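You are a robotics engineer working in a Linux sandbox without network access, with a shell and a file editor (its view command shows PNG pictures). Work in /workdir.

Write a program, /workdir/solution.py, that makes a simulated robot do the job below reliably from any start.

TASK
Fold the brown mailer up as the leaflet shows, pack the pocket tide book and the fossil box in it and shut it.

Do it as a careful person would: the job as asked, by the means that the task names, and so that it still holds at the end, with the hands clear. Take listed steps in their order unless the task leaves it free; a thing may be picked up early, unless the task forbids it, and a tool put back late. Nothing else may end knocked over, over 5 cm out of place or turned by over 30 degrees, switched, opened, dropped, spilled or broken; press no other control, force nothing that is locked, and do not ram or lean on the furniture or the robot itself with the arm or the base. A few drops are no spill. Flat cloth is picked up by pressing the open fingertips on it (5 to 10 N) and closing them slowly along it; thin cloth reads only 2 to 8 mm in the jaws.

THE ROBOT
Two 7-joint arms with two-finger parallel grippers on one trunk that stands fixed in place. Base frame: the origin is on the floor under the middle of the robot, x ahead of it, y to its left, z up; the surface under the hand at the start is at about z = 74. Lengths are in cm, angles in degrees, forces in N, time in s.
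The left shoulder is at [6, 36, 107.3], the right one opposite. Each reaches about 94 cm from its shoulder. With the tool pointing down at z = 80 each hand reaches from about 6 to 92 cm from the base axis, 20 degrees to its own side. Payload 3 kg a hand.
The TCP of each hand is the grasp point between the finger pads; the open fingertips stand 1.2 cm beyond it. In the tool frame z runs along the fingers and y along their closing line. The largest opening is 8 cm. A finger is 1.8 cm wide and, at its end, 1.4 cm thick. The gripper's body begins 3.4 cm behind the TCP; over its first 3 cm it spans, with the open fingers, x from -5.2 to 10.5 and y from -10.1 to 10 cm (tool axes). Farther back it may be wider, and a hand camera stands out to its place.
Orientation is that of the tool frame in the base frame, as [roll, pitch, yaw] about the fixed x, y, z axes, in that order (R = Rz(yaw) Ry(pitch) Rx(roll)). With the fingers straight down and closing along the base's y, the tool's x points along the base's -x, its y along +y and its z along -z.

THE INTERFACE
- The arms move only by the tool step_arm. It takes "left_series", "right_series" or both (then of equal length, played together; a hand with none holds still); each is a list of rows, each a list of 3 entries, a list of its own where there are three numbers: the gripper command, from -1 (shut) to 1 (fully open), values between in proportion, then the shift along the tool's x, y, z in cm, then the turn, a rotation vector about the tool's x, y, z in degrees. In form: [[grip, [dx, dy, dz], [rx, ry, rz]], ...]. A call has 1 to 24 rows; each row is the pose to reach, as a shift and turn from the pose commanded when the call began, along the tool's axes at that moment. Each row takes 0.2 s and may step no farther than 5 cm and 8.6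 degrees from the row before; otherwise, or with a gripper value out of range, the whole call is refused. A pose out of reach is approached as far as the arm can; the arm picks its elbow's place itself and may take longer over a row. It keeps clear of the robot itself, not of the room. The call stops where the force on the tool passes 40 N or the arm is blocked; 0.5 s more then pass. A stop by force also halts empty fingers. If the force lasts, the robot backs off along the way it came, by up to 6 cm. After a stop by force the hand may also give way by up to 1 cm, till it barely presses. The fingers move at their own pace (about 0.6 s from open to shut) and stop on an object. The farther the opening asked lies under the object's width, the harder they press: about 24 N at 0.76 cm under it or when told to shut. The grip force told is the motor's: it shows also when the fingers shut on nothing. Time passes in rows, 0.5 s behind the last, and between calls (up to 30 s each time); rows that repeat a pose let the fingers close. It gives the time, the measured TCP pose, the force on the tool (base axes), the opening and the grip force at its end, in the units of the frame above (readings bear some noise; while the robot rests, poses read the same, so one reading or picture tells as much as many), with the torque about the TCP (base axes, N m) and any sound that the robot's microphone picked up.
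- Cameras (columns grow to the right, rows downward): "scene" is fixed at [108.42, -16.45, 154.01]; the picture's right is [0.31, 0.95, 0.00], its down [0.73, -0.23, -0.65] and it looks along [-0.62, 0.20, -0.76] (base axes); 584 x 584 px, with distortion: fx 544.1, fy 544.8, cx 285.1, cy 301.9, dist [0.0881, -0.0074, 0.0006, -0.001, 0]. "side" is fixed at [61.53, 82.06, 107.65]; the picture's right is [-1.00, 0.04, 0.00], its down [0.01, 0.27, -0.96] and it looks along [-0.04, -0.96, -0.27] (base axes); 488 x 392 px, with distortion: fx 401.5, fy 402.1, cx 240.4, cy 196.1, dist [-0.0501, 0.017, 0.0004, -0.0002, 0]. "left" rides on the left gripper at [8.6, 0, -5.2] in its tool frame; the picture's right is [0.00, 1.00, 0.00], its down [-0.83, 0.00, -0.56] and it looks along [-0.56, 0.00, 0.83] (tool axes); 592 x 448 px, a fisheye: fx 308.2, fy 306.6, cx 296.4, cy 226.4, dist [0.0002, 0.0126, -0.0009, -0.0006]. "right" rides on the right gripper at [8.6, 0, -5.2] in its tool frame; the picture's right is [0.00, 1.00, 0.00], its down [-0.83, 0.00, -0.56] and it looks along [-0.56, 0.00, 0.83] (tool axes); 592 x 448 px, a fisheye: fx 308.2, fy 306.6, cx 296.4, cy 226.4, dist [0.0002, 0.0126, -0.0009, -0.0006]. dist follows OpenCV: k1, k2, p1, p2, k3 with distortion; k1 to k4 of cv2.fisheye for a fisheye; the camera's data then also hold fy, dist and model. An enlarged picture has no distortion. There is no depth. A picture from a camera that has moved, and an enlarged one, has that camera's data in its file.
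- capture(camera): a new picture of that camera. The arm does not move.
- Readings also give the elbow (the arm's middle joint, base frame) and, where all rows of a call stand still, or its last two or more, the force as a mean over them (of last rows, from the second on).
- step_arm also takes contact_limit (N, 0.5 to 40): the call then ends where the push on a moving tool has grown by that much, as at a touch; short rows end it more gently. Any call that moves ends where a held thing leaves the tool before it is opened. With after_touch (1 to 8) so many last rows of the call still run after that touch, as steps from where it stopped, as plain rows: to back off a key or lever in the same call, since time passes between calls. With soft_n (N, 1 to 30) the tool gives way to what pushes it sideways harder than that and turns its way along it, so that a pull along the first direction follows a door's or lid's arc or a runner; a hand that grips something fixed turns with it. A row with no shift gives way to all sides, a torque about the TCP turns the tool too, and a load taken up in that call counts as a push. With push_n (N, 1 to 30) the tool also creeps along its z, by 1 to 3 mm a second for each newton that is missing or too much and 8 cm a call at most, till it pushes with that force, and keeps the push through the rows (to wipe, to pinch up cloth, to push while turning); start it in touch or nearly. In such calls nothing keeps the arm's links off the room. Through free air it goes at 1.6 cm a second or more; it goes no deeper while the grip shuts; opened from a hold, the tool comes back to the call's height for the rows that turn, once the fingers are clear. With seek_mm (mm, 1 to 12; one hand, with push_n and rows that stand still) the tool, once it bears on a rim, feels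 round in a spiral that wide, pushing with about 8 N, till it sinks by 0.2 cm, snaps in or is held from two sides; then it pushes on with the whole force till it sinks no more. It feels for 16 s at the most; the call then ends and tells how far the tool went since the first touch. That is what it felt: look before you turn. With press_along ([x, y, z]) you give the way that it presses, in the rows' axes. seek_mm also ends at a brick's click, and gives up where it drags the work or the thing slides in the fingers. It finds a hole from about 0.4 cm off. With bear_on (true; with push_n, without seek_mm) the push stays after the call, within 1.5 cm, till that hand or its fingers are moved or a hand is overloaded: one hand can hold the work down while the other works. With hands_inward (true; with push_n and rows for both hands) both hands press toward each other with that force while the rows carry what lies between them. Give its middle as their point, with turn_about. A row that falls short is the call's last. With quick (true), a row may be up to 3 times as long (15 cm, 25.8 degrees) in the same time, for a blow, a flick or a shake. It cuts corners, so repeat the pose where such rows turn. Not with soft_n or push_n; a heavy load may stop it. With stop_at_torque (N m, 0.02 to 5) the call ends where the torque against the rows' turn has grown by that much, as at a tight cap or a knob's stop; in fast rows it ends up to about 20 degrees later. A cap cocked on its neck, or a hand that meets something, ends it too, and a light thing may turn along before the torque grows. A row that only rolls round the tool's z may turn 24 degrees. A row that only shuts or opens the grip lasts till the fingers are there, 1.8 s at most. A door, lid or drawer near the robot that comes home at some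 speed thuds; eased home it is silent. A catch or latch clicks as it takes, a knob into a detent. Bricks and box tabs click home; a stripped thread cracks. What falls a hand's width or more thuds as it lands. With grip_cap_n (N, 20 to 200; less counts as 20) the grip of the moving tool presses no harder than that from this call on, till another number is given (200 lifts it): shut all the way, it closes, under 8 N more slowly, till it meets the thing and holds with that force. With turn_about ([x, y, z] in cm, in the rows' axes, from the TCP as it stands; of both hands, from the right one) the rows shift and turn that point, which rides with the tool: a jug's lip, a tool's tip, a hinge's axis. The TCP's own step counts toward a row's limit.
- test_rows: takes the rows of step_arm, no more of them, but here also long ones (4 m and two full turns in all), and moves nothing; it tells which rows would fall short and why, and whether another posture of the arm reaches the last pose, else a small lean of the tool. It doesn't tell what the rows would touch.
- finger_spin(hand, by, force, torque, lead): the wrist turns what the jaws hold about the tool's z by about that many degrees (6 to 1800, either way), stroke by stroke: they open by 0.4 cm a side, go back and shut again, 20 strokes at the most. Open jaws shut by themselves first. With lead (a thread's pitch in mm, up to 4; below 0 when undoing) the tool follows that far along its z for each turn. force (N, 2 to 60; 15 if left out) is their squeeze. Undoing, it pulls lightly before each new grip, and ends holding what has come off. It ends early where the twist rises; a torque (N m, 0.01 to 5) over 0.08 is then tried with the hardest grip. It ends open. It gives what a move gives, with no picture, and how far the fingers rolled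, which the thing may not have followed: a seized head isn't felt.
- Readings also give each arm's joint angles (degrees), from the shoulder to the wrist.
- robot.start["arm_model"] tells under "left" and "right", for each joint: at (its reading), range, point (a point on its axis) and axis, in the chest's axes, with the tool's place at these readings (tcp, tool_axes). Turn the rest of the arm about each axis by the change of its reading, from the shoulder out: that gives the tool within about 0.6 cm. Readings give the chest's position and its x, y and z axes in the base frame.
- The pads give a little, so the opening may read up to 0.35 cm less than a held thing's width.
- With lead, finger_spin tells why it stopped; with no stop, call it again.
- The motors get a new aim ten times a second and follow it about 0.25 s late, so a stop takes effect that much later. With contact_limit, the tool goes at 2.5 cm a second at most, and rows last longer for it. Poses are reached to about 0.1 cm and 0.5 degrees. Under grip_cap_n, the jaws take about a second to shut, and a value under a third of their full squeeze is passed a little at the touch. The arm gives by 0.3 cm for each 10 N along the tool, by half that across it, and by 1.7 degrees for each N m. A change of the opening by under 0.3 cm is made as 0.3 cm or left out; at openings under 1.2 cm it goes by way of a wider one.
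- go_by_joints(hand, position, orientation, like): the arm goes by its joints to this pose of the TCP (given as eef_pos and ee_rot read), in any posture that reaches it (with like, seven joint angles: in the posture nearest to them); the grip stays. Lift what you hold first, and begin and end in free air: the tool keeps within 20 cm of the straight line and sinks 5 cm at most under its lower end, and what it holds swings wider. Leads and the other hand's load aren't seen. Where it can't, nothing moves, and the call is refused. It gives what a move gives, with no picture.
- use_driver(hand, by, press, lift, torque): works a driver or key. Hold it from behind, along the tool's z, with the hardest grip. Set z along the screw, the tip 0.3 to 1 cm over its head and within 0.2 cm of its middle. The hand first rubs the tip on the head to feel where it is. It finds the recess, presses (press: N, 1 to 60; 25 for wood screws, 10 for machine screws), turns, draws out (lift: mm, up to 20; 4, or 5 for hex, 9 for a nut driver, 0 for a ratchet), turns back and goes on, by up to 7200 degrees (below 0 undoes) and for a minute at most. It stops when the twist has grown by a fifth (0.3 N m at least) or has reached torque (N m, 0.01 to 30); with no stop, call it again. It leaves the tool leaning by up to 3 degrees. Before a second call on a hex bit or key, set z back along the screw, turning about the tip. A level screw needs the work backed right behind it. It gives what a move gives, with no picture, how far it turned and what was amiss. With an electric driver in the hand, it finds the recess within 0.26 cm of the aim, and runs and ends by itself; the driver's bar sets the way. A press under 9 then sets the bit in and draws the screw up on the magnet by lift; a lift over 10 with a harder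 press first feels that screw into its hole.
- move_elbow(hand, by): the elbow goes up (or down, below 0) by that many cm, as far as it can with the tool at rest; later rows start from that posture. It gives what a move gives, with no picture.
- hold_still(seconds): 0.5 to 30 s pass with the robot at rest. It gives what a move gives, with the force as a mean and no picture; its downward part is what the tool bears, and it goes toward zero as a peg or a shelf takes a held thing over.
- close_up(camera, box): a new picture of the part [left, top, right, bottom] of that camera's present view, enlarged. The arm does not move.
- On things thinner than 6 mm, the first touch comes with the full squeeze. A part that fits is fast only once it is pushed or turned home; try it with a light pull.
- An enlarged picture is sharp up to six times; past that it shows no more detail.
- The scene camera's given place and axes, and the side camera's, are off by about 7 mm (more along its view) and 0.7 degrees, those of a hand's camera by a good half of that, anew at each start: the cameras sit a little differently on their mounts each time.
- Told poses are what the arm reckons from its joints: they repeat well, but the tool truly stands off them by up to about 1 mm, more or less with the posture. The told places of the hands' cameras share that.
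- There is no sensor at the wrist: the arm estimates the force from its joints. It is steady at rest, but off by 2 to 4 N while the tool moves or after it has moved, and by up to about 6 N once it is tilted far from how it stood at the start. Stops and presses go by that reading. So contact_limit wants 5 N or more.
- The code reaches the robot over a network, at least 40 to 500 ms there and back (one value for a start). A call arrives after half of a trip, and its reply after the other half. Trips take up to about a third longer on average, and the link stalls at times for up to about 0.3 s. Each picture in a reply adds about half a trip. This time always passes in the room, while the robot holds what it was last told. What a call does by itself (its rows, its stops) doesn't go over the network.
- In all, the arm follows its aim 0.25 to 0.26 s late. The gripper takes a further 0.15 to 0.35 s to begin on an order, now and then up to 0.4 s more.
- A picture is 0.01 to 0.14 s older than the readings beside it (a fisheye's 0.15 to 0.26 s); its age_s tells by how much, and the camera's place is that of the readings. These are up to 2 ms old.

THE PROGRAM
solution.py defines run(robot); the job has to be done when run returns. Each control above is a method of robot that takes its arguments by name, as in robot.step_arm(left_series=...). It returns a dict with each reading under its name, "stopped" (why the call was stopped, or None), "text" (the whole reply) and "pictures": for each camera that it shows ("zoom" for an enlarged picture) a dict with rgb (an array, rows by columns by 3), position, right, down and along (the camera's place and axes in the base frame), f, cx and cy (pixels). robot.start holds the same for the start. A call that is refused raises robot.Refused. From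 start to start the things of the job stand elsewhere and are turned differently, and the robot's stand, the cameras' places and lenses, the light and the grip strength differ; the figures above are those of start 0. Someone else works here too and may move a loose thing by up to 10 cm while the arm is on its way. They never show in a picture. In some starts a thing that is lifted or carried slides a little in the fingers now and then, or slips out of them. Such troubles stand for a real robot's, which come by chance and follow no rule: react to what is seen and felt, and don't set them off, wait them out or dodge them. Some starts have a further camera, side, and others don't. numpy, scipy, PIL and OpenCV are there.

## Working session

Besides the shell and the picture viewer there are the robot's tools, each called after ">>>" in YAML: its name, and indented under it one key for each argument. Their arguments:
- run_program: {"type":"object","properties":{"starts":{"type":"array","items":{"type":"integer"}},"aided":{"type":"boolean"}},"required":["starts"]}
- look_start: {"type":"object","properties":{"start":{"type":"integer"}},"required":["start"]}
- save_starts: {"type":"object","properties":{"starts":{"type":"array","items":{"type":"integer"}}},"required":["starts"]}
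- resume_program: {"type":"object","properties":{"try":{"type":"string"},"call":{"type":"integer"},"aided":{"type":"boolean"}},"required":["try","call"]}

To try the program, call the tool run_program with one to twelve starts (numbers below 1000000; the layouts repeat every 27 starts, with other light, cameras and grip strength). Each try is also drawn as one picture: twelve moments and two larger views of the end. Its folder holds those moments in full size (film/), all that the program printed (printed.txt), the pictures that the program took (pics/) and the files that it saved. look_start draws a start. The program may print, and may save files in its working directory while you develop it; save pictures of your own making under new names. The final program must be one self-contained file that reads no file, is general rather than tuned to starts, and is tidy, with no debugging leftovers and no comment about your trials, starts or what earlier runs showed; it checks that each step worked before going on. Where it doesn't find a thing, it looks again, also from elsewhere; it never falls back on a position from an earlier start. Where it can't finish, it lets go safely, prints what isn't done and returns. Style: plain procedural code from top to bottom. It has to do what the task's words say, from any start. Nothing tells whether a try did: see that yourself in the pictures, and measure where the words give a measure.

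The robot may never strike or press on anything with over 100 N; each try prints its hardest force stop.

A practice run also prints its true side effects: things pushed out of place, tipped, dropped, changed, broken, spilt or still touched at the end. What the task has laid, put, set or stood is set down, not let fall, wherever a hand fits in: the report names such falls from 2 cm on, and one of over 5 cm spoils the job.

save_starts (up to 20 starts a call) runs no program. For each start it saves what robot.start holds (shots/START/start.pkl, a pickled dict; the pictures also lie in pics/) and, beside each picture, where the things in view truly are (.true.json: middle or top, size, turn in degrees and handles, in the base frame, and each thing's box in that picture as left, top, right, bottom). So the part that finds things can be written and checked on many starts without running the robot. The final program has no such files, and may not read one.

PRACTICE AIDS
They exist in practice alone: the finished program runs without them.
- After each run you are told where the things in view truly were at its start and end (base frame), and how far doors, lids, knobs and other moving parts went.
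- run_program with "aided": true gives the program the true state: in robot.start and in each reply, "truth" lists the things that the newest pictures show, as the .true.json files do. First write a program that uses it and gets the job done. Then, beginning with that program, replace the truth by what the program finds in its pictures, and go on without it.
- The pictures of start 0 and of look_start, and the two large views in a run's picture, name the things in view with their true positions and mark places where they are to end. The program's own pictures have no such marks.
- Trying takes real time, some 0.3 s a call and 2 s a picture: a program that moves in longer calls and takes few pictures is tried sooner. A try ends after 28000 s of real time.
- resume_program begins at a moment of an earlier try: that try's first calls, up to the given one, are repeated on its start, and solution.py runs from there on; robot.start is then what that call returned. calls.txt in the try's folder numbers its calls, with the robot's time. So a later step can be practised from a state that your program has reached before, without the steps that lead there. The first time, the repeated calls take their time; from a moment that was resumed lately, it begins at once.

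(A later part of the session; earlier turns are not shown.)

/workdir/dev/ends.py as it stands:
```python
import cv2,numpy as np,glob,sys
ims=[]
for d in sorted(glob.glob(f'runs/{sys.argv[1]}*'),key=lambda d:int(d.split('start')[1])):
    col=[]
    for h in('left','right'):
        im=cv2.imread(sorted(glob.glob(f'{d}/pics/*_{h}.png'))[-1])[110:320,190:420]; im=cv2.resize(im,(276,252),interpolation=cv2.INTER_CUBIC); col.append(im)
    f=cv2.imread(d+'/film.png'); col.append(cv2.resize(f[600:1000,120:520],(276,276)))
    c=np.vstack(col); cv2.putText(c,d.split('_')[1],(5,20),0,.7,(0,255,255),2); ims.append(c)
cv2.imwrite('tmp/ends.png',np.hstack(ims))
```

View /workdir/tmp/ends.png

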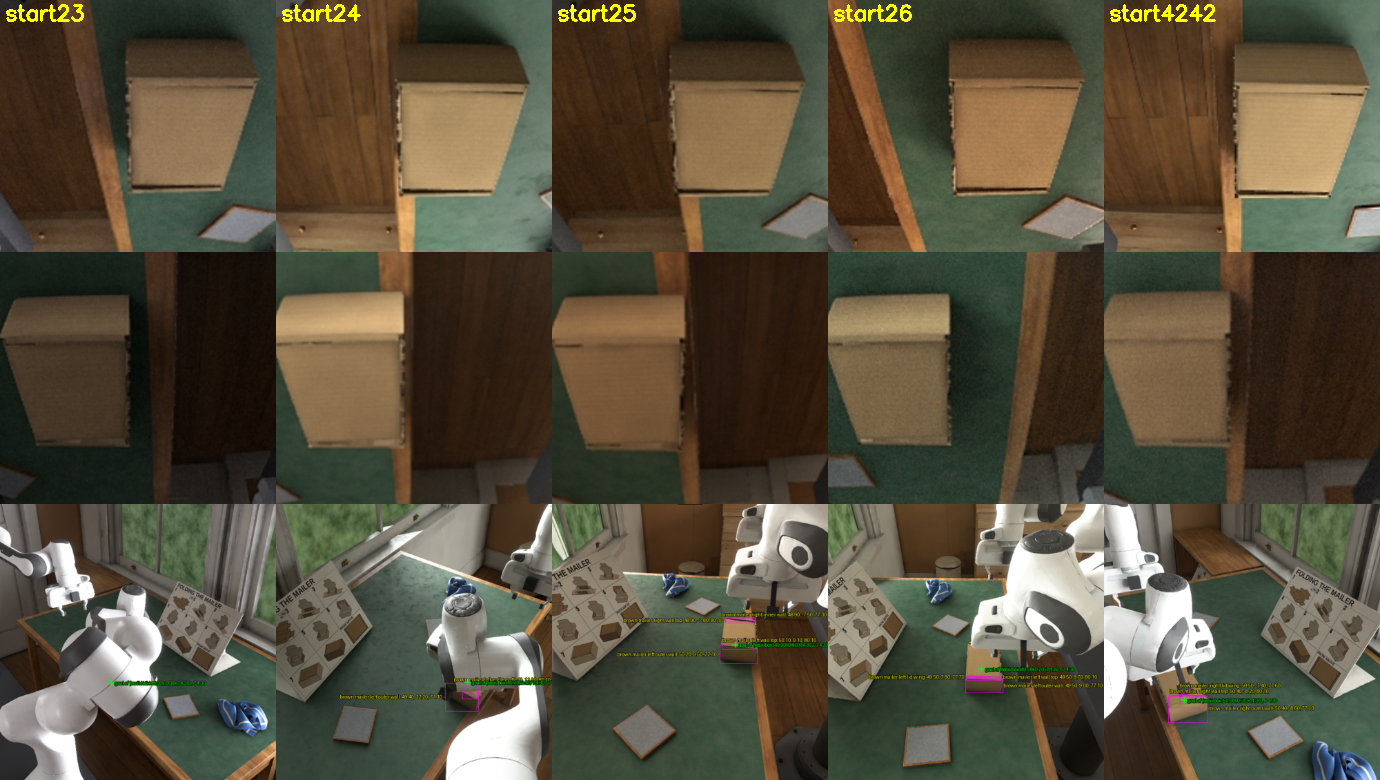

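>>> run_program:
  starts: [27015,54008,81005,700001,123457,999331]

```text
start 27015: the program ran to its end; ended at 1111 s after 517 calls; force stops 0; side effects: none; picture: runs/091_start27015/film.png
truly, at the start (base frame, cm): brown mailer middle [53.3, 16.0, 74.1], turned -103.0 degrees; pocket tide book middle [63.9, 49.0, 75.6], turned -126.0 degrees; brown mailer inside top [53.7, 15.9, 74.3], turned -103.0 degrees; fossil box middle [66.4, -20.6, 75.6], turned -26.0 degrees; brown mailer left front ear middle [47.4, 28.5, 74.1], turned to -0.0 degrees (shut 90.0, open 0.0); brown mailer right inner wall middle [49.3, -1.9, 74.1], turned to 0.0 degrees (shut 90.0, open 0.0); brown mailer left inner wall middle [57.3, 33.8, 74.1], turned to 0.0 degrees (shut 90.0, open 0.0); brown mailer left wall top middle [56.6, 30.7, 74.1], turned to 0.0 degrees (shut 90.0, open 0.0); brown mailer left outer wall middle [55.9, 27.5, 74.1], turned to -0.0 degrees (shut 90.0, open 0.0); brown mailer right wall top middle [50.0, 1.2, 74.1], turned to 0.0 degrees (shut 90.0, open 0.0); brown mailer right outer wall middle [50.7, 4.5, 74.1], turned to -0.0 degrees (shut 90.0, open 0.0); brown mailer right back ear middle [59.2, 3.4, 74.1], turned to 0.0 degrees (shut 90.0, open 0.0); brown mailer front wall middle [45.0, 17.8, 74.1], turned to 0.0 degrees (shut 90.0, open 0.0); brown mailer right front ear middle [42.7, 7.1, 74.1], turned to -0.0 degrees (shut 90.0, open 0.0); loan board middle [66.4, -20.6, 74.4], turned -123.0 degrees; brown mailer left back ear middle [64.0, 24.8, 74.1], turned to 0.0 degrees (shut 90.0, open 0.0)
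truly, at the end (base frame, cm): brown mailer middle [49.2, 1.4, 74.1], turned -94.0 degrees; pocket tide book middle [49.6, 3.9, 75.1], turned -4.0 degrees; brown mailer inside top [49.6, 1.4, 74.3], turned -94.0 degrees; fossil box middle [49.0, -1.5, 75.1], turned -4.0 degrees; brown mailer left wall top middle [49.8, 9.9, 80.1], turned to 80.7 degrees (shut 90.0, open 0.0); brown mailer right wall top middle [48.7, -7.1, 80.1], turned to 80.5 degrees (shut 90.0, open 0.0); brown mailer right front ear middle [45.5, -6.8, 77.0], turned to 89.5 degrees (shut 90.0, open 0.0); brown mailer left front ear middle [46.6, 10.1, 77.0], turned to 89.5 degrees (shut 90.0, open 0.0); brown mailer left outer wall middle [49.8, 10.3, 77.1], turned to 89.6 degrees (shut 90.0, open 0.0); brown mailer right outer wall middle [48.6, -7.4, 77.1], turned to 89.6 degrees (shut 90.0, open 0.0); brown mailer left lid wing middle [49.8, 9.0, 77.7], turned to 91.6 degrees (shut 90.0, open 0.0); brown mailer right lid wing middle [48.8, -6.2, 77.7], turned to 92.1 degrees (shut 90.0, open 0.0); brown mailer left inner wall middle [49.8, 9.5, 77.3], turned to 98.5 degrees (shut 90.0, open 0.0); brown mailer right inner wall middle [48.7, -6.7, 77.3], turned to 98.7 degrees (shut 90.0, open 0.0); brown mailer left back ear middle [52.9, 9.7, 76.9], turned to 89.5 degrees (shut 90.0, open 0.0); brown mailer right back ear middle [51.7, -7.3, 76.9], turned to 89.5 degrees (shut 90.0, open 0.0)
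truly, parts that move: brown mailer left front ear turns from 90 (shut) to 0 (open) degrees: -0 at the start, -27.8 to 170 on the way, 89.5 at the end; brown mailer right inner wall turns from 90 (shut) to 0 (open) degrees: 0 at the start, 0 to 108.1 on the way, 98.7 at the end; brown mailer left inner wall turns from 90 (shut) to 0 (open) degrees: 0 at the start, 0 to 109.3 on the way, 98.5 at the end; brown mailer left wall top turns from 90 (shut) to 0 (open) degrees: 0 at the start, -0.4 to 98.9 on the way, 80.7 at the end; brown mailer left outer wall turns from 90 (shut) to 0 (open) degrees: -0 at the start, -0 to 90.5 on the way, 89.6 at the end; brown mailer right wall top turns from 90 (shut) to 0 (open) degrees: 0 at the start, -0.4 to 98.9 on the way, 80.5 at the end; brown mailer right outer wall turns from 90 (shut) to 0 (open) degrees: -0 at the start, -1.9 to 90.5 on the way, 89.6 at the end; brown mailer right back ear turns from 90 (shut) to 0 (open) degrees: 0 at the start, -42.7 to 171.4 on the way, 89.5 at the end
The mailer is folded, packed and shut.

start 54008: the program ran to its end; ended at 1046 s after 534 calls; force stops 0; side effects: none; picture: runs/091_start54008/film.png
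truly, at the start (base frame, cm): brown mailer middle [48.7, 18.8, 74.1], turned -94.0 degrees; pocket tide book middle [62.6, 46.0, 75.6], turned -9.0 degrees; brown mailer inside top [49.1, 18.8, 74.3], turned -94.0 degrees; fossil box middle [64.3, -10.1, 75.6], turned -139.0 degrees; brown mailer right inner wall middle [47.3, 0.6, 74.1], turned to 0.0 degrees (shut 90.0, open 0.0); loan board middle [64.3, -10.1, 74.4], turned 124.0 degrees; brown mailer right back ear middle [56.3, 7.3, 74.1], turned to 0.0 degrees (shut 90.0, open 0.0); brown mailer left inner wall middle [50.0, 37.1, 74.1], turned to 0.0 degrees (shut 90.0, open 0.0); brown mailer right wall top middle [47.6, 3.8, 74.1], turned to 0.0 degrees (shut 90.0, open 0.0); brown mailer left front ear middle [41.0, 30.4, 74.1], turned to -0.0 degrees (shut 90.0, open 0.0); brown mailer left wall top middle [49.7, 33.9, 74.1], turned to 0.0 degrees (shut 90.0, open 0.0); brown mailer right outer wall middle [47.8, 7.1, 74.1], turned to -0.0 degrees (shut 90.0, open 0.0); brown mailer right lid wing middle [65.0, 7.8, 74.1], turned to 0.0 degrees (shut 90.0, open 0.0); brown mailer left outer wall middle [49.5, 30.6, 74.1], turned to -0.0 degrees (shut 90.0, open 0.0); brown mailer right front ear middle [39.4, 8.5, 74.1], turned to -0.0 degrees (shut 90.0, open 0.0); brown mailer left back ear middle [57.9, 29.2, 74.1], turned to 0.0 degrees (shut 90.0, open 0.0)
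truly, at the end (base frame, cm): brown mailer middle [49.3, 10.7, 74.1], turned -92.0 degrees; pocket tide book middle [49.5, 13.3, 75.1], turned -2.0 degrees; brown mailer inside top [49.7, 10.7, 74.3], turned -92.0 degrees; fossil box middle [49.1, 7.5, 75.1], turned 178.0 degrees; brown mailer left wall top middle [49.6, 19.2, 80.1], turned to 81.9 degrees (shut 90.0, open 0.0); brown mailer right wall top middle [49.1, 2.2, 80.1], turned to 81.3 degrees (shut 90.0, open 0.0); brown mailer left front ear middle [46.4, 19.3, 77.0], turned to 89.5 degrees (shut 90.0, open 0.0); brown mailer right front ear middle [45.9, 2.3, 77.0], turned to 89.5 degrees (shut 90.0, open 0.0); brown mailer left outer wall middle [49.6, 19.5, 77.1], turned to 89.6 degrees (shut 90.0, open 0.0); brown mailer left lid wing middle [49.6, 18.3, 77.7], turned to 90.9 degrees (shut 90.0, open 0.0); brown mailer right outer wall middle [49.1, 1.8, 77.1], turned to 89.6 degrees (shut 90.0, open 0.0); brown mailer right lid wing middle [49.1, 3.0, 77.6], turned to 90.9 degrees (shut 90.0, open 0.0); brown mailer left inner wall middle [49.6, 18.8, 77.2], turned to 97.4 degrees (shut 90.0, open 0.0); brown mailer right inner wall middle [49.1, 2.5, 77.3], turned to 98.0 degrees (shut 90.0, open 0.0); brown mailer left back ear middle [52.7, 19.1, 76.9], turned to 89.5 degrees (shut 90.0, open 0.0); brown mailer right back ear middle [52.2, 2.1, 76.9], turned to 89.5 degrees (shut 90.0, open 0.0)
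truly, parts that move: brown mailer right inner wall turns from 90 (shut) to 0 (open) degrees: 0 at the start, 0 to 109.8 on the way, 98 at the end; brown mailer right back ear turns from 90 (shut) to 0 (open) degrees: 0 at the start, -41.4 to 172 on the way, 89.5 at the end; brown mailer left inner wall turns from 90 (shut) to 0 (open) degrees: 0 at the start, 0 to 110.3 on the way, 97.4 at the end; brown mailer right wall top turns from 90 (shut) to 0 (open) degrees: 0 at the start, -0.5 to 98.8 on the way, 81.3 at the end; brown mailer left front ear turns from 90 (shut) to 0 (open) degrees: -0 at the start, -27.8 to 170.7 on the way, 89.5 at the end; brown mailer left wall top turns from 90 (shut) to 0 (open) degrees: 0 at the start, -0.4 to 98.9 on the way, 81.9 at the end; brown mailer right outer wall turns from 90 (shut) to 0 (open) degrees: -0 at the start, -2.1 to 90.5 on the way, 89.6 at the end; brown mailer right lid wing turns from 90 (shut) to 0 (open) degrees: 0 at the start, 0 to 165.2 on the way, 90.9 at the end
The mailer is folded, packed and shut.

start 81005: the program ran to its end; ended at 977 s after 505 calls; force stops 0; side effects: none; picture: runs/091_start81005/film.png
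truly, at the start (base frame, cm): brown mailer middle [60.3, 12.8, 74.1], turned -74.0 degrees; pocket tide book middle [70.4, 36.6, 75.6], turned -157.0 degrees; brown mailer inside top [60.7, 12.9, 74.3], turned -74.0 degrees; fossil box middle [74.4, -21.6, 75.6], turned -47.0 degrees; brown mailer left inner wall middle [55.2, 30.4, 74.1], turned to 0.0 degrees (shut 90.0, open 0.0); brown mailer left wall top middle [56.1, 27.3, 74.1], turned to 0.0 degrees (shut 90.0, open 0.0); brown mailer left outer wall middle [57.0, 24.1, 74.1], turned to -0.0 degrees (shut 90.0, open 0.0); loan board middle [70.4, 36.6, 74.4], turned 119.0 degrees; brown mailer left back ear middle [65.4, 25.7, 74.1], turned to 0.0 degrees (shut 90.0, open 0.0); brown mailer left front ear middle [49.1, 21.0, 74.1], turned to -0.0 degrees (shut 90.0, open 0.0); brown mailer left lid wing middle [74.0, 27.0, 74.1], turned to 0.0 degrees (shut 90.0, open 0.0); brown mailer back wall middle [68.6, 15.2, 74.1], turned to -0.0 degrees (shut 90.0, open 0.0); brown mailer front wall middle [52.1, 10.4, 74.1], turned to 0.0 degrees (shut 90.0, open 0.0); brown mailer right inner wall middle [65.4, -4.8, 74.1], turned to 0.0 degrees (shut 90.0, open 0.0); brown mailer right front ear middle [55.2, -0.1, 74.1], turned to -0.0 degrees (shut 90.0, open 0.0); brown mailer right wall top middle [64.5, -1.7, 74.1], turned to 0.0 degrees (shut 90.0, open 0.0)
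truly, at the end (base frame, cm): brown mailer middle [50.7, 0.5, 74.1], turned -92.0 degrees; pocket tide book middle [50.7, 3.1, 75.1], turned 178.0 degrees; brown mailer inside top [51.1, 0.5, 74.3], turned -92.0 degrees; fossil box middle [50.5, -2.4, 75.1], turned -2.0 degrees; brown mailer right wall top middle [50.4, -8.0, 80.1], turned to 80.8 degrees (shut 90.0, open 0.0); brown mailer left wall top middle [51.0, 9.0, 80.1], turned to 81.3 degrees (shut 90.0, open 0.0); brown mailer right front ear middle [47.3, -7.9, 77.0], turned to 89.5 degrees (shut 90.0, open 0.0); brown mailer left front ear middle [47.8, 9.1, 77.0], turned to 89.5 degrees (shut 90.0, open 0.0); brown mailer right outer wall middle [50.4, -8.4, 77.1], turned to 89.6 degrees (shut 90.0, open 0.0); brown mailer right lid wing middle [50.5, -7.2, 77.6], turned to 90.2 degrees (shut 90.0, open 0.0); brown mailer left outer wall middle [51.0, 9.3, 77.1], turned to 89.6 degrees (shut 90.0, open 0.0); brown mailer left lid wing middle [51.1, 8.1, 77.7], turned to 90.9 degrees (shut 90.0, open 0.0); brown mailer right inner wall middle [50.5, -7.7, 77.3], turned to 98.4 degrees (shut 90.0, open 0.0); brown mailer left inner wall middle [51.0, 8.6, 77.3], turned to 97.9 degrees (shut 90.0, open 0.0); brown mailer right back ear middle [53.5, -8.1, 76.9], turned to 89.5 degrees (shut 90.0, open 0.0); brown mailer left back ear middle [54.1, 8.9, 76.9], turned to 89.5 degrees (shut 90.0, open 0.0)
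truly, parts that move: brown mailer left inner wall turns from 90 (shut) to 0 (open) degrees: 0 at the start, 0 to 110.1 on the way, 97.9 at the end; brown mailer left wall top turns from 90 (shut) to 0 (open) degrees: 0 at the start, -0.4 to 98.7 on the way, 81.3 at the end; brown mailer left outer wall turns from 90 (shut) to 0 (open) degrees: -0 at the start, -0 to 90.5 on the way, 89.6 at the end; brown mailer left back ear turns from 90 (shut) to 0 (open) degrees: 0 at the start, -44.4 to 165.8 on the way, 89.5 at the end; brown mailer left front ear turns from 90 (shut) to 0 (open) degrees: -0 at the start, -27.8 to 169.2 on the way, 89.5 at the end; brown mailer left lid wing turns from 90 (shut) to 0 (open) degrees: 0 at the start, 0 to 166.1 on the way, 90.9 at the end; brown mailer back wall turns from 90 (shut) to 0 (open) degrees: -0 at the start, -0 to 152.2 on the way, 91.1 at the end; brown mailer front wall turns from 90 (shut) to 0 (open) degrees: 0 at the start, 0 to 148.3 on the way, 89.3 at the end
The mailer is folded, packed and shut.

start 700001: the program ran to its end; ended at 1177 s after 506 calls; force stops 0; side effects: none; picture: runs/091_start700001/film.png
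truly, at the start (base frame, cm): brown mailer middle [50.1, -1.3, 74.1], turned -98.0 degrees; pocket tide book middle [65.5, 27.2, 75.6], turned 0.0 degrees; brown mailer inside top [50.5, -1.4, 74.3], turned -98.0 degrees; fossil box middle [61.4, -27.2, 75.6], turned 153.0 degrees; loan board middle [61.4, -27.2, 74.4], turned 56.0 degrees; brown mailer right inner wall middle [47.5, -19.5, 74.1], turned to 0.0 degrees (shut 90.0, open 0.0); brown mailer right wall top middle [48.0, -16.3, 74.1], turned to 0.0 degrees (shut 90.0, open 0.0); brown mailer right back ear middle [56.9, -13.4, 74.1], turned to 0.0 degrees (shut 90.0, open 0.0); brown mailer right outer wall middle [48.4, -13.0, 74.1], turned to -0.0 degrees (shut 90.0, open 0.0); brown mailer right lid wing middle [65.7, -13.5, 74.1], turned to 0.0 degrees (shut 90.0, open 0.0); loan board middle [65.5, 27.2, 74.4], turned -84.0 degrees; brown mailer right front ear middle [40.2, -11.0, 74.1], turned to -0.0 degrees (shut 90.0, open 0.0); brown mailer left inner wall middle [52.7, 16.8, 74.1], turned to 0.0 degrees (shut 90.0, open 0.0); brown mailer back wall middle [58.6, -2.5, 74.1], turned to -0.0 degrees (shut 90.0, open 0.0); brown mailer left wall top middle [52.2, 13.6, 74.1], turned to 0.0 degrees (shut 90.0, open 0.0); brown mailer left back ear middle [60.0, 8.4, 74.1], turned to 0.0 degrees (shut 90.0, open 0.0)
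truly, at the end (base frame, cm): brown mailer middle [48.2, 0.3, 74.1], turned -94.0 degrees; pocket tide book middle [49.1, 3.0, 75.1], turned -5.0 degrees; brown mailer inside top [48.6, 0.3, 74.3], turned -94.0 degrees; fossil box middle [48.0, -2.5, 75.1], turned 176.0 degrees; brown mailer left wall top middle [48.9, 8.8, 80.1], turned to 81.0 degrees (shut 90.0, open 0.0); brown mailer right wall top middle [47.6, -8.2, 80.1], turned to 80.9 degrees (shut 90.0, open 0.0); brown mailer left front ear middle [45.7, 9.1, 77.0], turned to 89.5 degrees (shut 90.0, open 0.0); brown mailer right front ear middle [44.5, -7.9, 77.0], turned to 89.5 degrees (shut 90.0, open 0.0); brown mailer left outer wall middle [48.9, 9.2, 77.1], turned to 89.6 degrees (shut 90.0, open 0.0); brown mailer left lid wing middle [48.9, 8.0, 77.7], turned to 91.2 degrees (shut 90.0, open 0.0); brown mailer right outer wall middle [47.6, -8.5, 77.1], turned to 89.6 degrees (shut 90.0, open 0.0); brown mailer right lid wing middle [47.8, -7.3, 77.6], turned to 91.6 degrees (shut 90.0, open 0.0); brown mailer left inner wall middle [48.8, 8.5, 77.3], turned to 98.3 degrees (shut 90.0, open 0.0); brown mailer right inner wall middle [47.7, -7.8, 77.3], turned to 98.3 degrees (shut 90.0, open 0.0); brown mailer left back ear middle [52.0, 8.6, 76.9], turned to 89.5 degrees (shut 90.0, open 0.0); brown mailer right back ear middle [50.8, -8.4, 76.9], turned to 89.5 degrees (shut 90.0, open 0.0)
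truly, parts that move: brown mailer right inner wall turns from 90 (shut) to 0 (open) degrees: 0 at the start, 0 to 108 on the way, 98.3 at the end; brown mailer right wall top turns from 90 (shut) to 0 (open) degrees: 0 at the start, -0.4 to 98.8 on the way, 80.9 at the end; brown mailer right back ear turns from 90 (shut) to 0 (open) degrees: 0 at the start, -42.6 to 171.1 on the way, 89.5 at the end; brown mailer right outer wall turns from 90 (shut) to 0 (open) degrees: -0 at the start, -2.3 to 90.5 on the way, 89.6 at the end; brown mailer right lid wing turns from 90 (shut) to 0 (open) degrees: 0 at the start, 0 to 165.5 on the way, 91.6 at the end; brown mailer right front ear turns from 90 (shut) to 0 (open) degrees: -0 at the start, -28.5 to 172 on the way, 89.5 at the end; brown mailer left inner wall turns from 90 (shut) to 0 (open) degrees: 0 at the start, 0 to 108.4 on the way, 98.3 at the end; brown mailer back wall turns from 90 (shut) to 0 (open) degrees: -0 at the start, -0 to 151.6 on the way, 91.3 at the end
The mailer is folded, packed and shut.

start 123457: the program ran to its end; ended at 1082 s after 515 calls; force stops 0; side effects: none; picture: runs/091_start123457/film.png
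truly, at the start (base frame, cm): brown mailer middle [51.2, 9.9, 74.1], turned -117.0 degrees; pocket tide book middle [61.9, 39.3, 75.6], turned 119.0 degrees; brown mailer inside top [51.5, 9.7, 74.3], turned -117.0 degrees; fossil box middle [52.1, -31.4, 75.6], turned -112.0 degrees; brown mailer right lid wing middle [62.0, -6.7, 74.1], turned to 0.0 degrees (shut 90.0, open 0.0); brown mailer right back ear middle [53.8, -3.8, 74.1], turned to 0.0 degrees (shut 90.0, open 0.0); loan board middle [52.1, -31.4, 74.4], turned 151.0 degrees; brown mailer left front ear middle [48.6, 23.5, 74.1], turned to -0.0 degrees (shut 90.0, open 0.0); brown mailer tuck flap middle [73.6, -1.5, 74.1], turned to -0.0 degrees (shut 90.0, open 0.0); brown mailer lid middle [66.4, 2.2, 74.1], turned to -0.0 degrees (shut 90.0, open 0.0); brown mailer left wall top middle [58.0, 23.3, 74.1], turned to 0.0 degrees (shut 90.0, open 0.0); brown mailer left outer wall middle [56.5, 20.4, 74.1], turned to -0.0 degrees (shut 90.0, open 0.0); brown mailer left inner wall middle [59.5, 26.2, 74.1], turned to 0.0 degrees (shut 90.0, open 0.0); brown mailer right inner wall middle [42.9, -6.5, 74.1], turned to 0.0 degrees (shut 90.0, open 0.0); brown mailer right wall top middle [44.4, -3.6, 74.1], turned to 0.0 degrees (shut 90.0, open 0.0); brown mailer front wall middle [43.5, 13.7, 74.1], turned to 0.0 degrees (shut 90.0, open 0.0)
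truly, at the end (base frame, cm): brown mailer middle [49.1, 1.7, 74.1], turned -93.0 degrees; pocket tide book middle [49.3, 4.3, 75.1], turned 178.0 degrees; brown mailer inside top [49.5, 1.7, 74.3], turned -93.0 degrees; fossil box middle [49.0, -1.3, 75.1], turned 178.0 degrees; brown mailer right wall top middle [48.7, -6.8, 80.1], turned to 80.7 degrees (shut 90.0, open 0.0); brown mailer left wall top middle [49.5, 10.2, 80.1], turned to 81.6 degrees (shut 90.0, open 0.0); brown mailer right front ear middle [45.6, -6.7, 77.0], turned to 89.5 degrees (shut 90.0, open 0.0); brown mailer left front ear middle [46.3, 10.3, 77.0], turned to 89.5 degrees (shut 90.0, open 0.0); brown mailer right outer wall middle [48.7, -7.2, 77.1], turned to 89.6 degrees (shut 90.0, open 0.0); brown mailer right lid wing middle [48.8, -6.0, 77.6], turned to 91.1 degrees (shut 90.0, open 0.0); brown mailer left outer wall middle [49.5, 10.5, 77.1], turned to 89.6 degrees (shut 90.0, open 0.0); brown mailer right inner wall middle [48.8, -6.5, 77.3], turned to 98.6 degrees (shut 90.0, open 0.0); brown mailer left lid wing middle [49.5, 9.3, 77.7], turned to 92.2 degrees (shut 90.0, open 0.0); brown mailer left inner wall middle [49.5, 9.8, 77.2], turned to 97.6 degrees (shut 90.0, open 0.0); brown mailer right back ear middle [51.8, -7.0, 76.9], turned to 89.5 degrees (shut 90.0, open 0.0); brown mailer left back ear middle [52.6, 10.0, 76.9], turned to 89.5 degrees (shut 90.0, open 0.0)
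truly, parts that move: brown mailer right lid wing turns from 90 (shut) to 0 (open) degrees: 0 at the start, 0 to 165.9 on the way, 91.1 at the end; brown mailer right back ear turns from 90 (shut) to 0 (open) degrees: 0 at the start, -30.8 to 171.5 on the way, 89.5 at the end; brown mailer left front ear turns from 90 (shut) to 0 (open) degrees: -0 at the start, -27.8 to 170.9 on the way, 89.5 at the end; brown mailer tuck flap turns from 90 (shut) to 0 (open) degrees: -0 at the start, -0.3 to 127.5 on the way, 88.1 at the end; brown mailer lid turns from 90 (shut) to 0 (open) degrees: -0 at the start, -1.6 to 91.5 on the way, 91.4 at the end; brown mailer left wall top turns from 90 (shut) to 0 (open) degrees: 0 at the start, -0.4 to 98.7 on the way, 81.6 at the end; brown mailer left outer wall turns from 90 (shut) to 0 (open) degrees: -0 at the start, -0 to 90.5 on the way, 89.6 at the end; brown mailer left inner wall turns from 90 (shut) to 0 (open) degrees: 0 at the start, 0 to 109.3 on the way, 97.6 at the end
The mailer is folded, packed and shut.

start 999331: the program ran to its end; ended at 1066 s after 513 calls; force stops 0; side effects: none; picture: runs/091_start999331/film.png
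truly, at the start (base frame, cm): brown mailer middle [58.2, 11.3, 74.1], turned -84.0 degrees; pocket tide book middle [69.9, 42.9, 75.6], turned -30.0 degrees; brown mailer inside top [58.6, 11.3, 74.3], turned -84.0 degrees; fossil box middle [61.7, -22.6, 75.6], turned -144.0 degrees; brown mailer right front ear middle [50.9, -0.5, 74.1], turned to -0.0 degrees (shut 90.0, open 0.0); brown mailer front wall middle [49.7, 10.4, 74.1], turned to 0.0 degrees (shut 90.0, open 0.0); brown mailer right wall top middle [59.8, -3.7, 74.1], turned to 0.0 degrees (shut 90.0, open 0.0); brown mailer right inner wall middle [60.1, -6.9, 74.1], turned to 0.0 degrees (shut 90.0, open 0.0); brown mailer right outer wall middle [59.4, -0.5, 74.1], turned to -0.0 degrees (shut 90.0, open 0.0); loan board middle [61.7, -22.6, 74.4], turned 119.0 degrees; brown mailer right back ear middle [67.8, 1.2, 74.1], turned to 0.0 degrees (shut 90.0, open 0.0); brown mailer left front ear middle [48.6, 21.3, 74.1], turned to -0.0 degrees (shut 90.0, open 0.0)
truly, at the end (base frame, cm): brown mailer middle [50.6, 4.2, 74.1], turned -94.0 degrees; pocket tide book middle [51.0, 7.4, 75.1], turned -5.0 degrees; brown mailer inside top [51.0, 4.2, 74.3], turned -94.0 degrees; fossil box middle [50.1, 1.3, 75.1], turned 175.0 degrees; brown mailer left wall top middle [51.3, 12.7, 80.1], turned to 81.1 degrees (shut 90.0, open 0.0); brown mailer right wall top middle [49.9, -4.3, 80.1], turned to 80.9 degrees (shut 90.0, open 0.0); brown mailer left front ear middle [48.1, 12.9, 77.0], turned to 89.5 degrees (shut 90.0, open 0.0); brown mailer right front ear middle [46.8, -4.0, 77.0], turned to 89.5 degrees (shut 90.0, open 0.0); brown mailer left outer wall middle [51.3, 13.0, 77.1],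 turned to 89.6 degrees (shut 90.0, open 0.0); brown mailer left lid wing middle [51.2, 11.8, 77.7], turned to 91.4 degrees (shut 90.0, open 0.0); brown mailer right outer wall middle [49.9, -4.6, 77.1], turned to 89.6 degrees (shut 90.0, open 0.0); brown mailer right lid wing middle [50.0, -3.4, 77.7], turned to 91.7 degrees (shut 90.0, open 0.0); brown mailer left inner wall middle [51.2, 12.3, 77.3], turned to 98.1 degrees (shut 90.0, open 0.0); brown mailer right inner wall middle [50.0, -3.9, 77.3], turned to 98.3 degrees (shut 90.0, open 0.0); brown mailer left back ear middle [54.3, 12.4, 76.9], turned to 89.5 degrees (shut 90.0, open 0.0); brown mailer right back ear middle [53.0, -4.5, 76.9], turned to 89.5 degrees (shut 90.0, open 0.0)
truly, parts that move: brown mailer right front ear turns from 90 (shut) to 0 (open) degrees: -0 at the start, -26.1 to 172 on the way, 89.5 at the end; brown mailer front wall turns from 90 (shut) to 0 (open) degrees: 0 at the start, 0 to 147.4 on the way, 89.2 at the end; brown mailer right wall top turns from 90 (shut) to 0 (open) degrees: 0 at the start, -0.4 to 98.9 on the way, 80.9 at the end; brown mailer right inner wall turns from 90 (shut) to 0 (open) degrees: 0 at the start, 0 to 106.9 on the way, 98.3 at the end; brown mailer right outer wall turns from 90 (shut) to 0 (open) degrees: -0 at the start, -1.8 to 90.5 on the way, 89.6 at the end; brown mailer right back ear turns from 90 (shut) to 0 (open) degrees: 0 at the start, -46.2 to 169.6 on the way, 89.5 at the end; brown mailer left front ear turns from 90 (shut) to 0 (open) degrees: -0 at the start, -26.1 to 169.2 on the way, 89.5 at the end; brown mailer left outer wall turns from 90 (shut) to 0 (open) degrees: -0 at the start, -0 to 90.5 on the way, 89.6 at the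 end
The mailer is folded, packed and shut.
```

```bash
cd /workdir && python3 dev/ends.py 091; python3 -m py_compile solution.py && wc -l solution.py && grep -nE "truth|open\(|pickle|imwrite|\.save\(" solution.py; ls tmp/src_089 | head -20
```

```text
1462 solution.py
10_model.py
20_vision.py
30_motion.py
40_survey.py
50_fold.py
60_pack.py
70_run.py
```

View /workdir/tmp/ends.png

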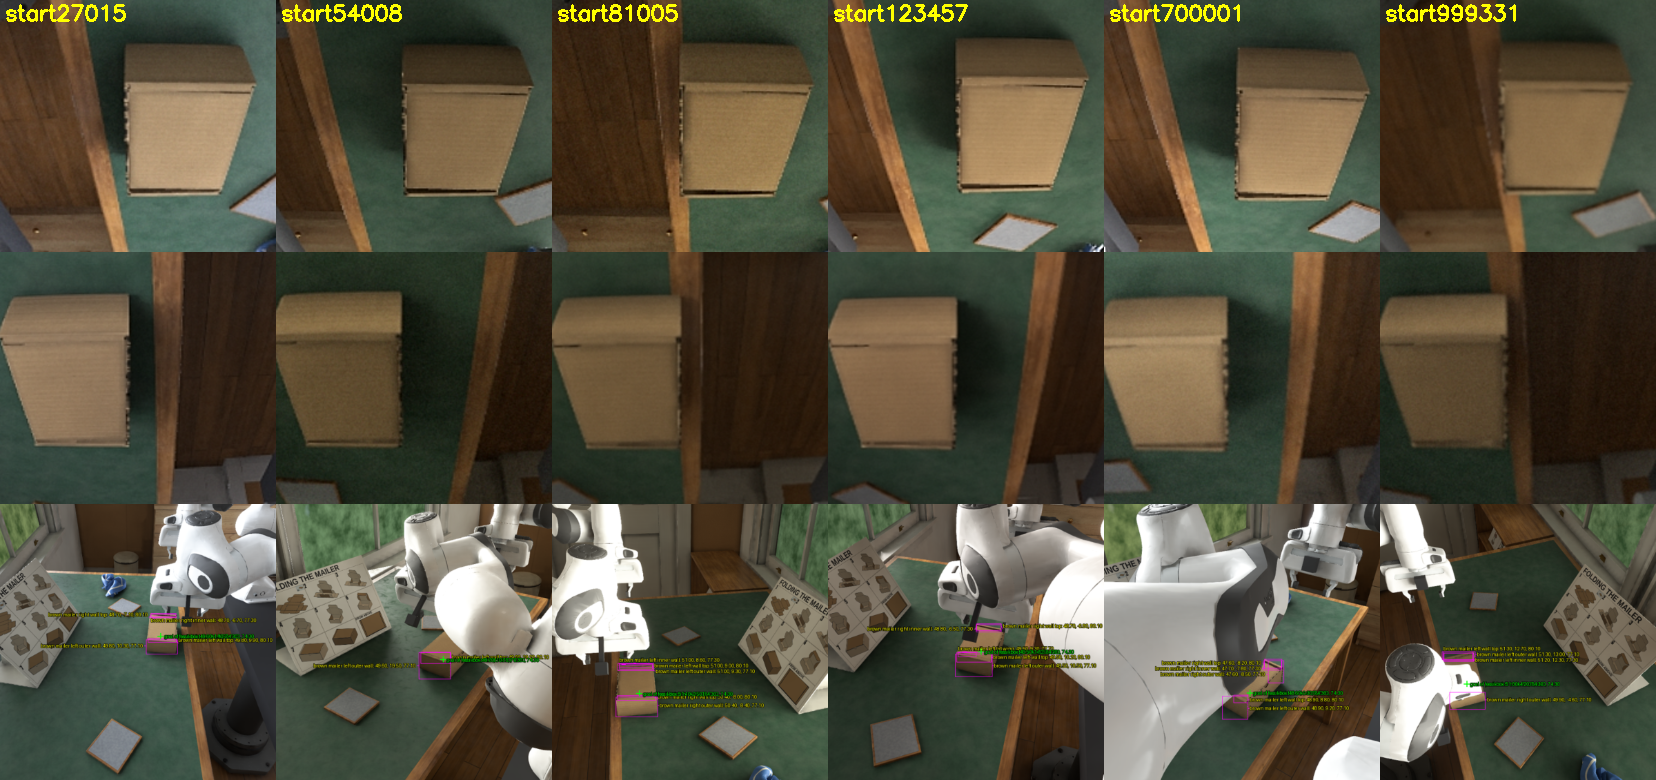

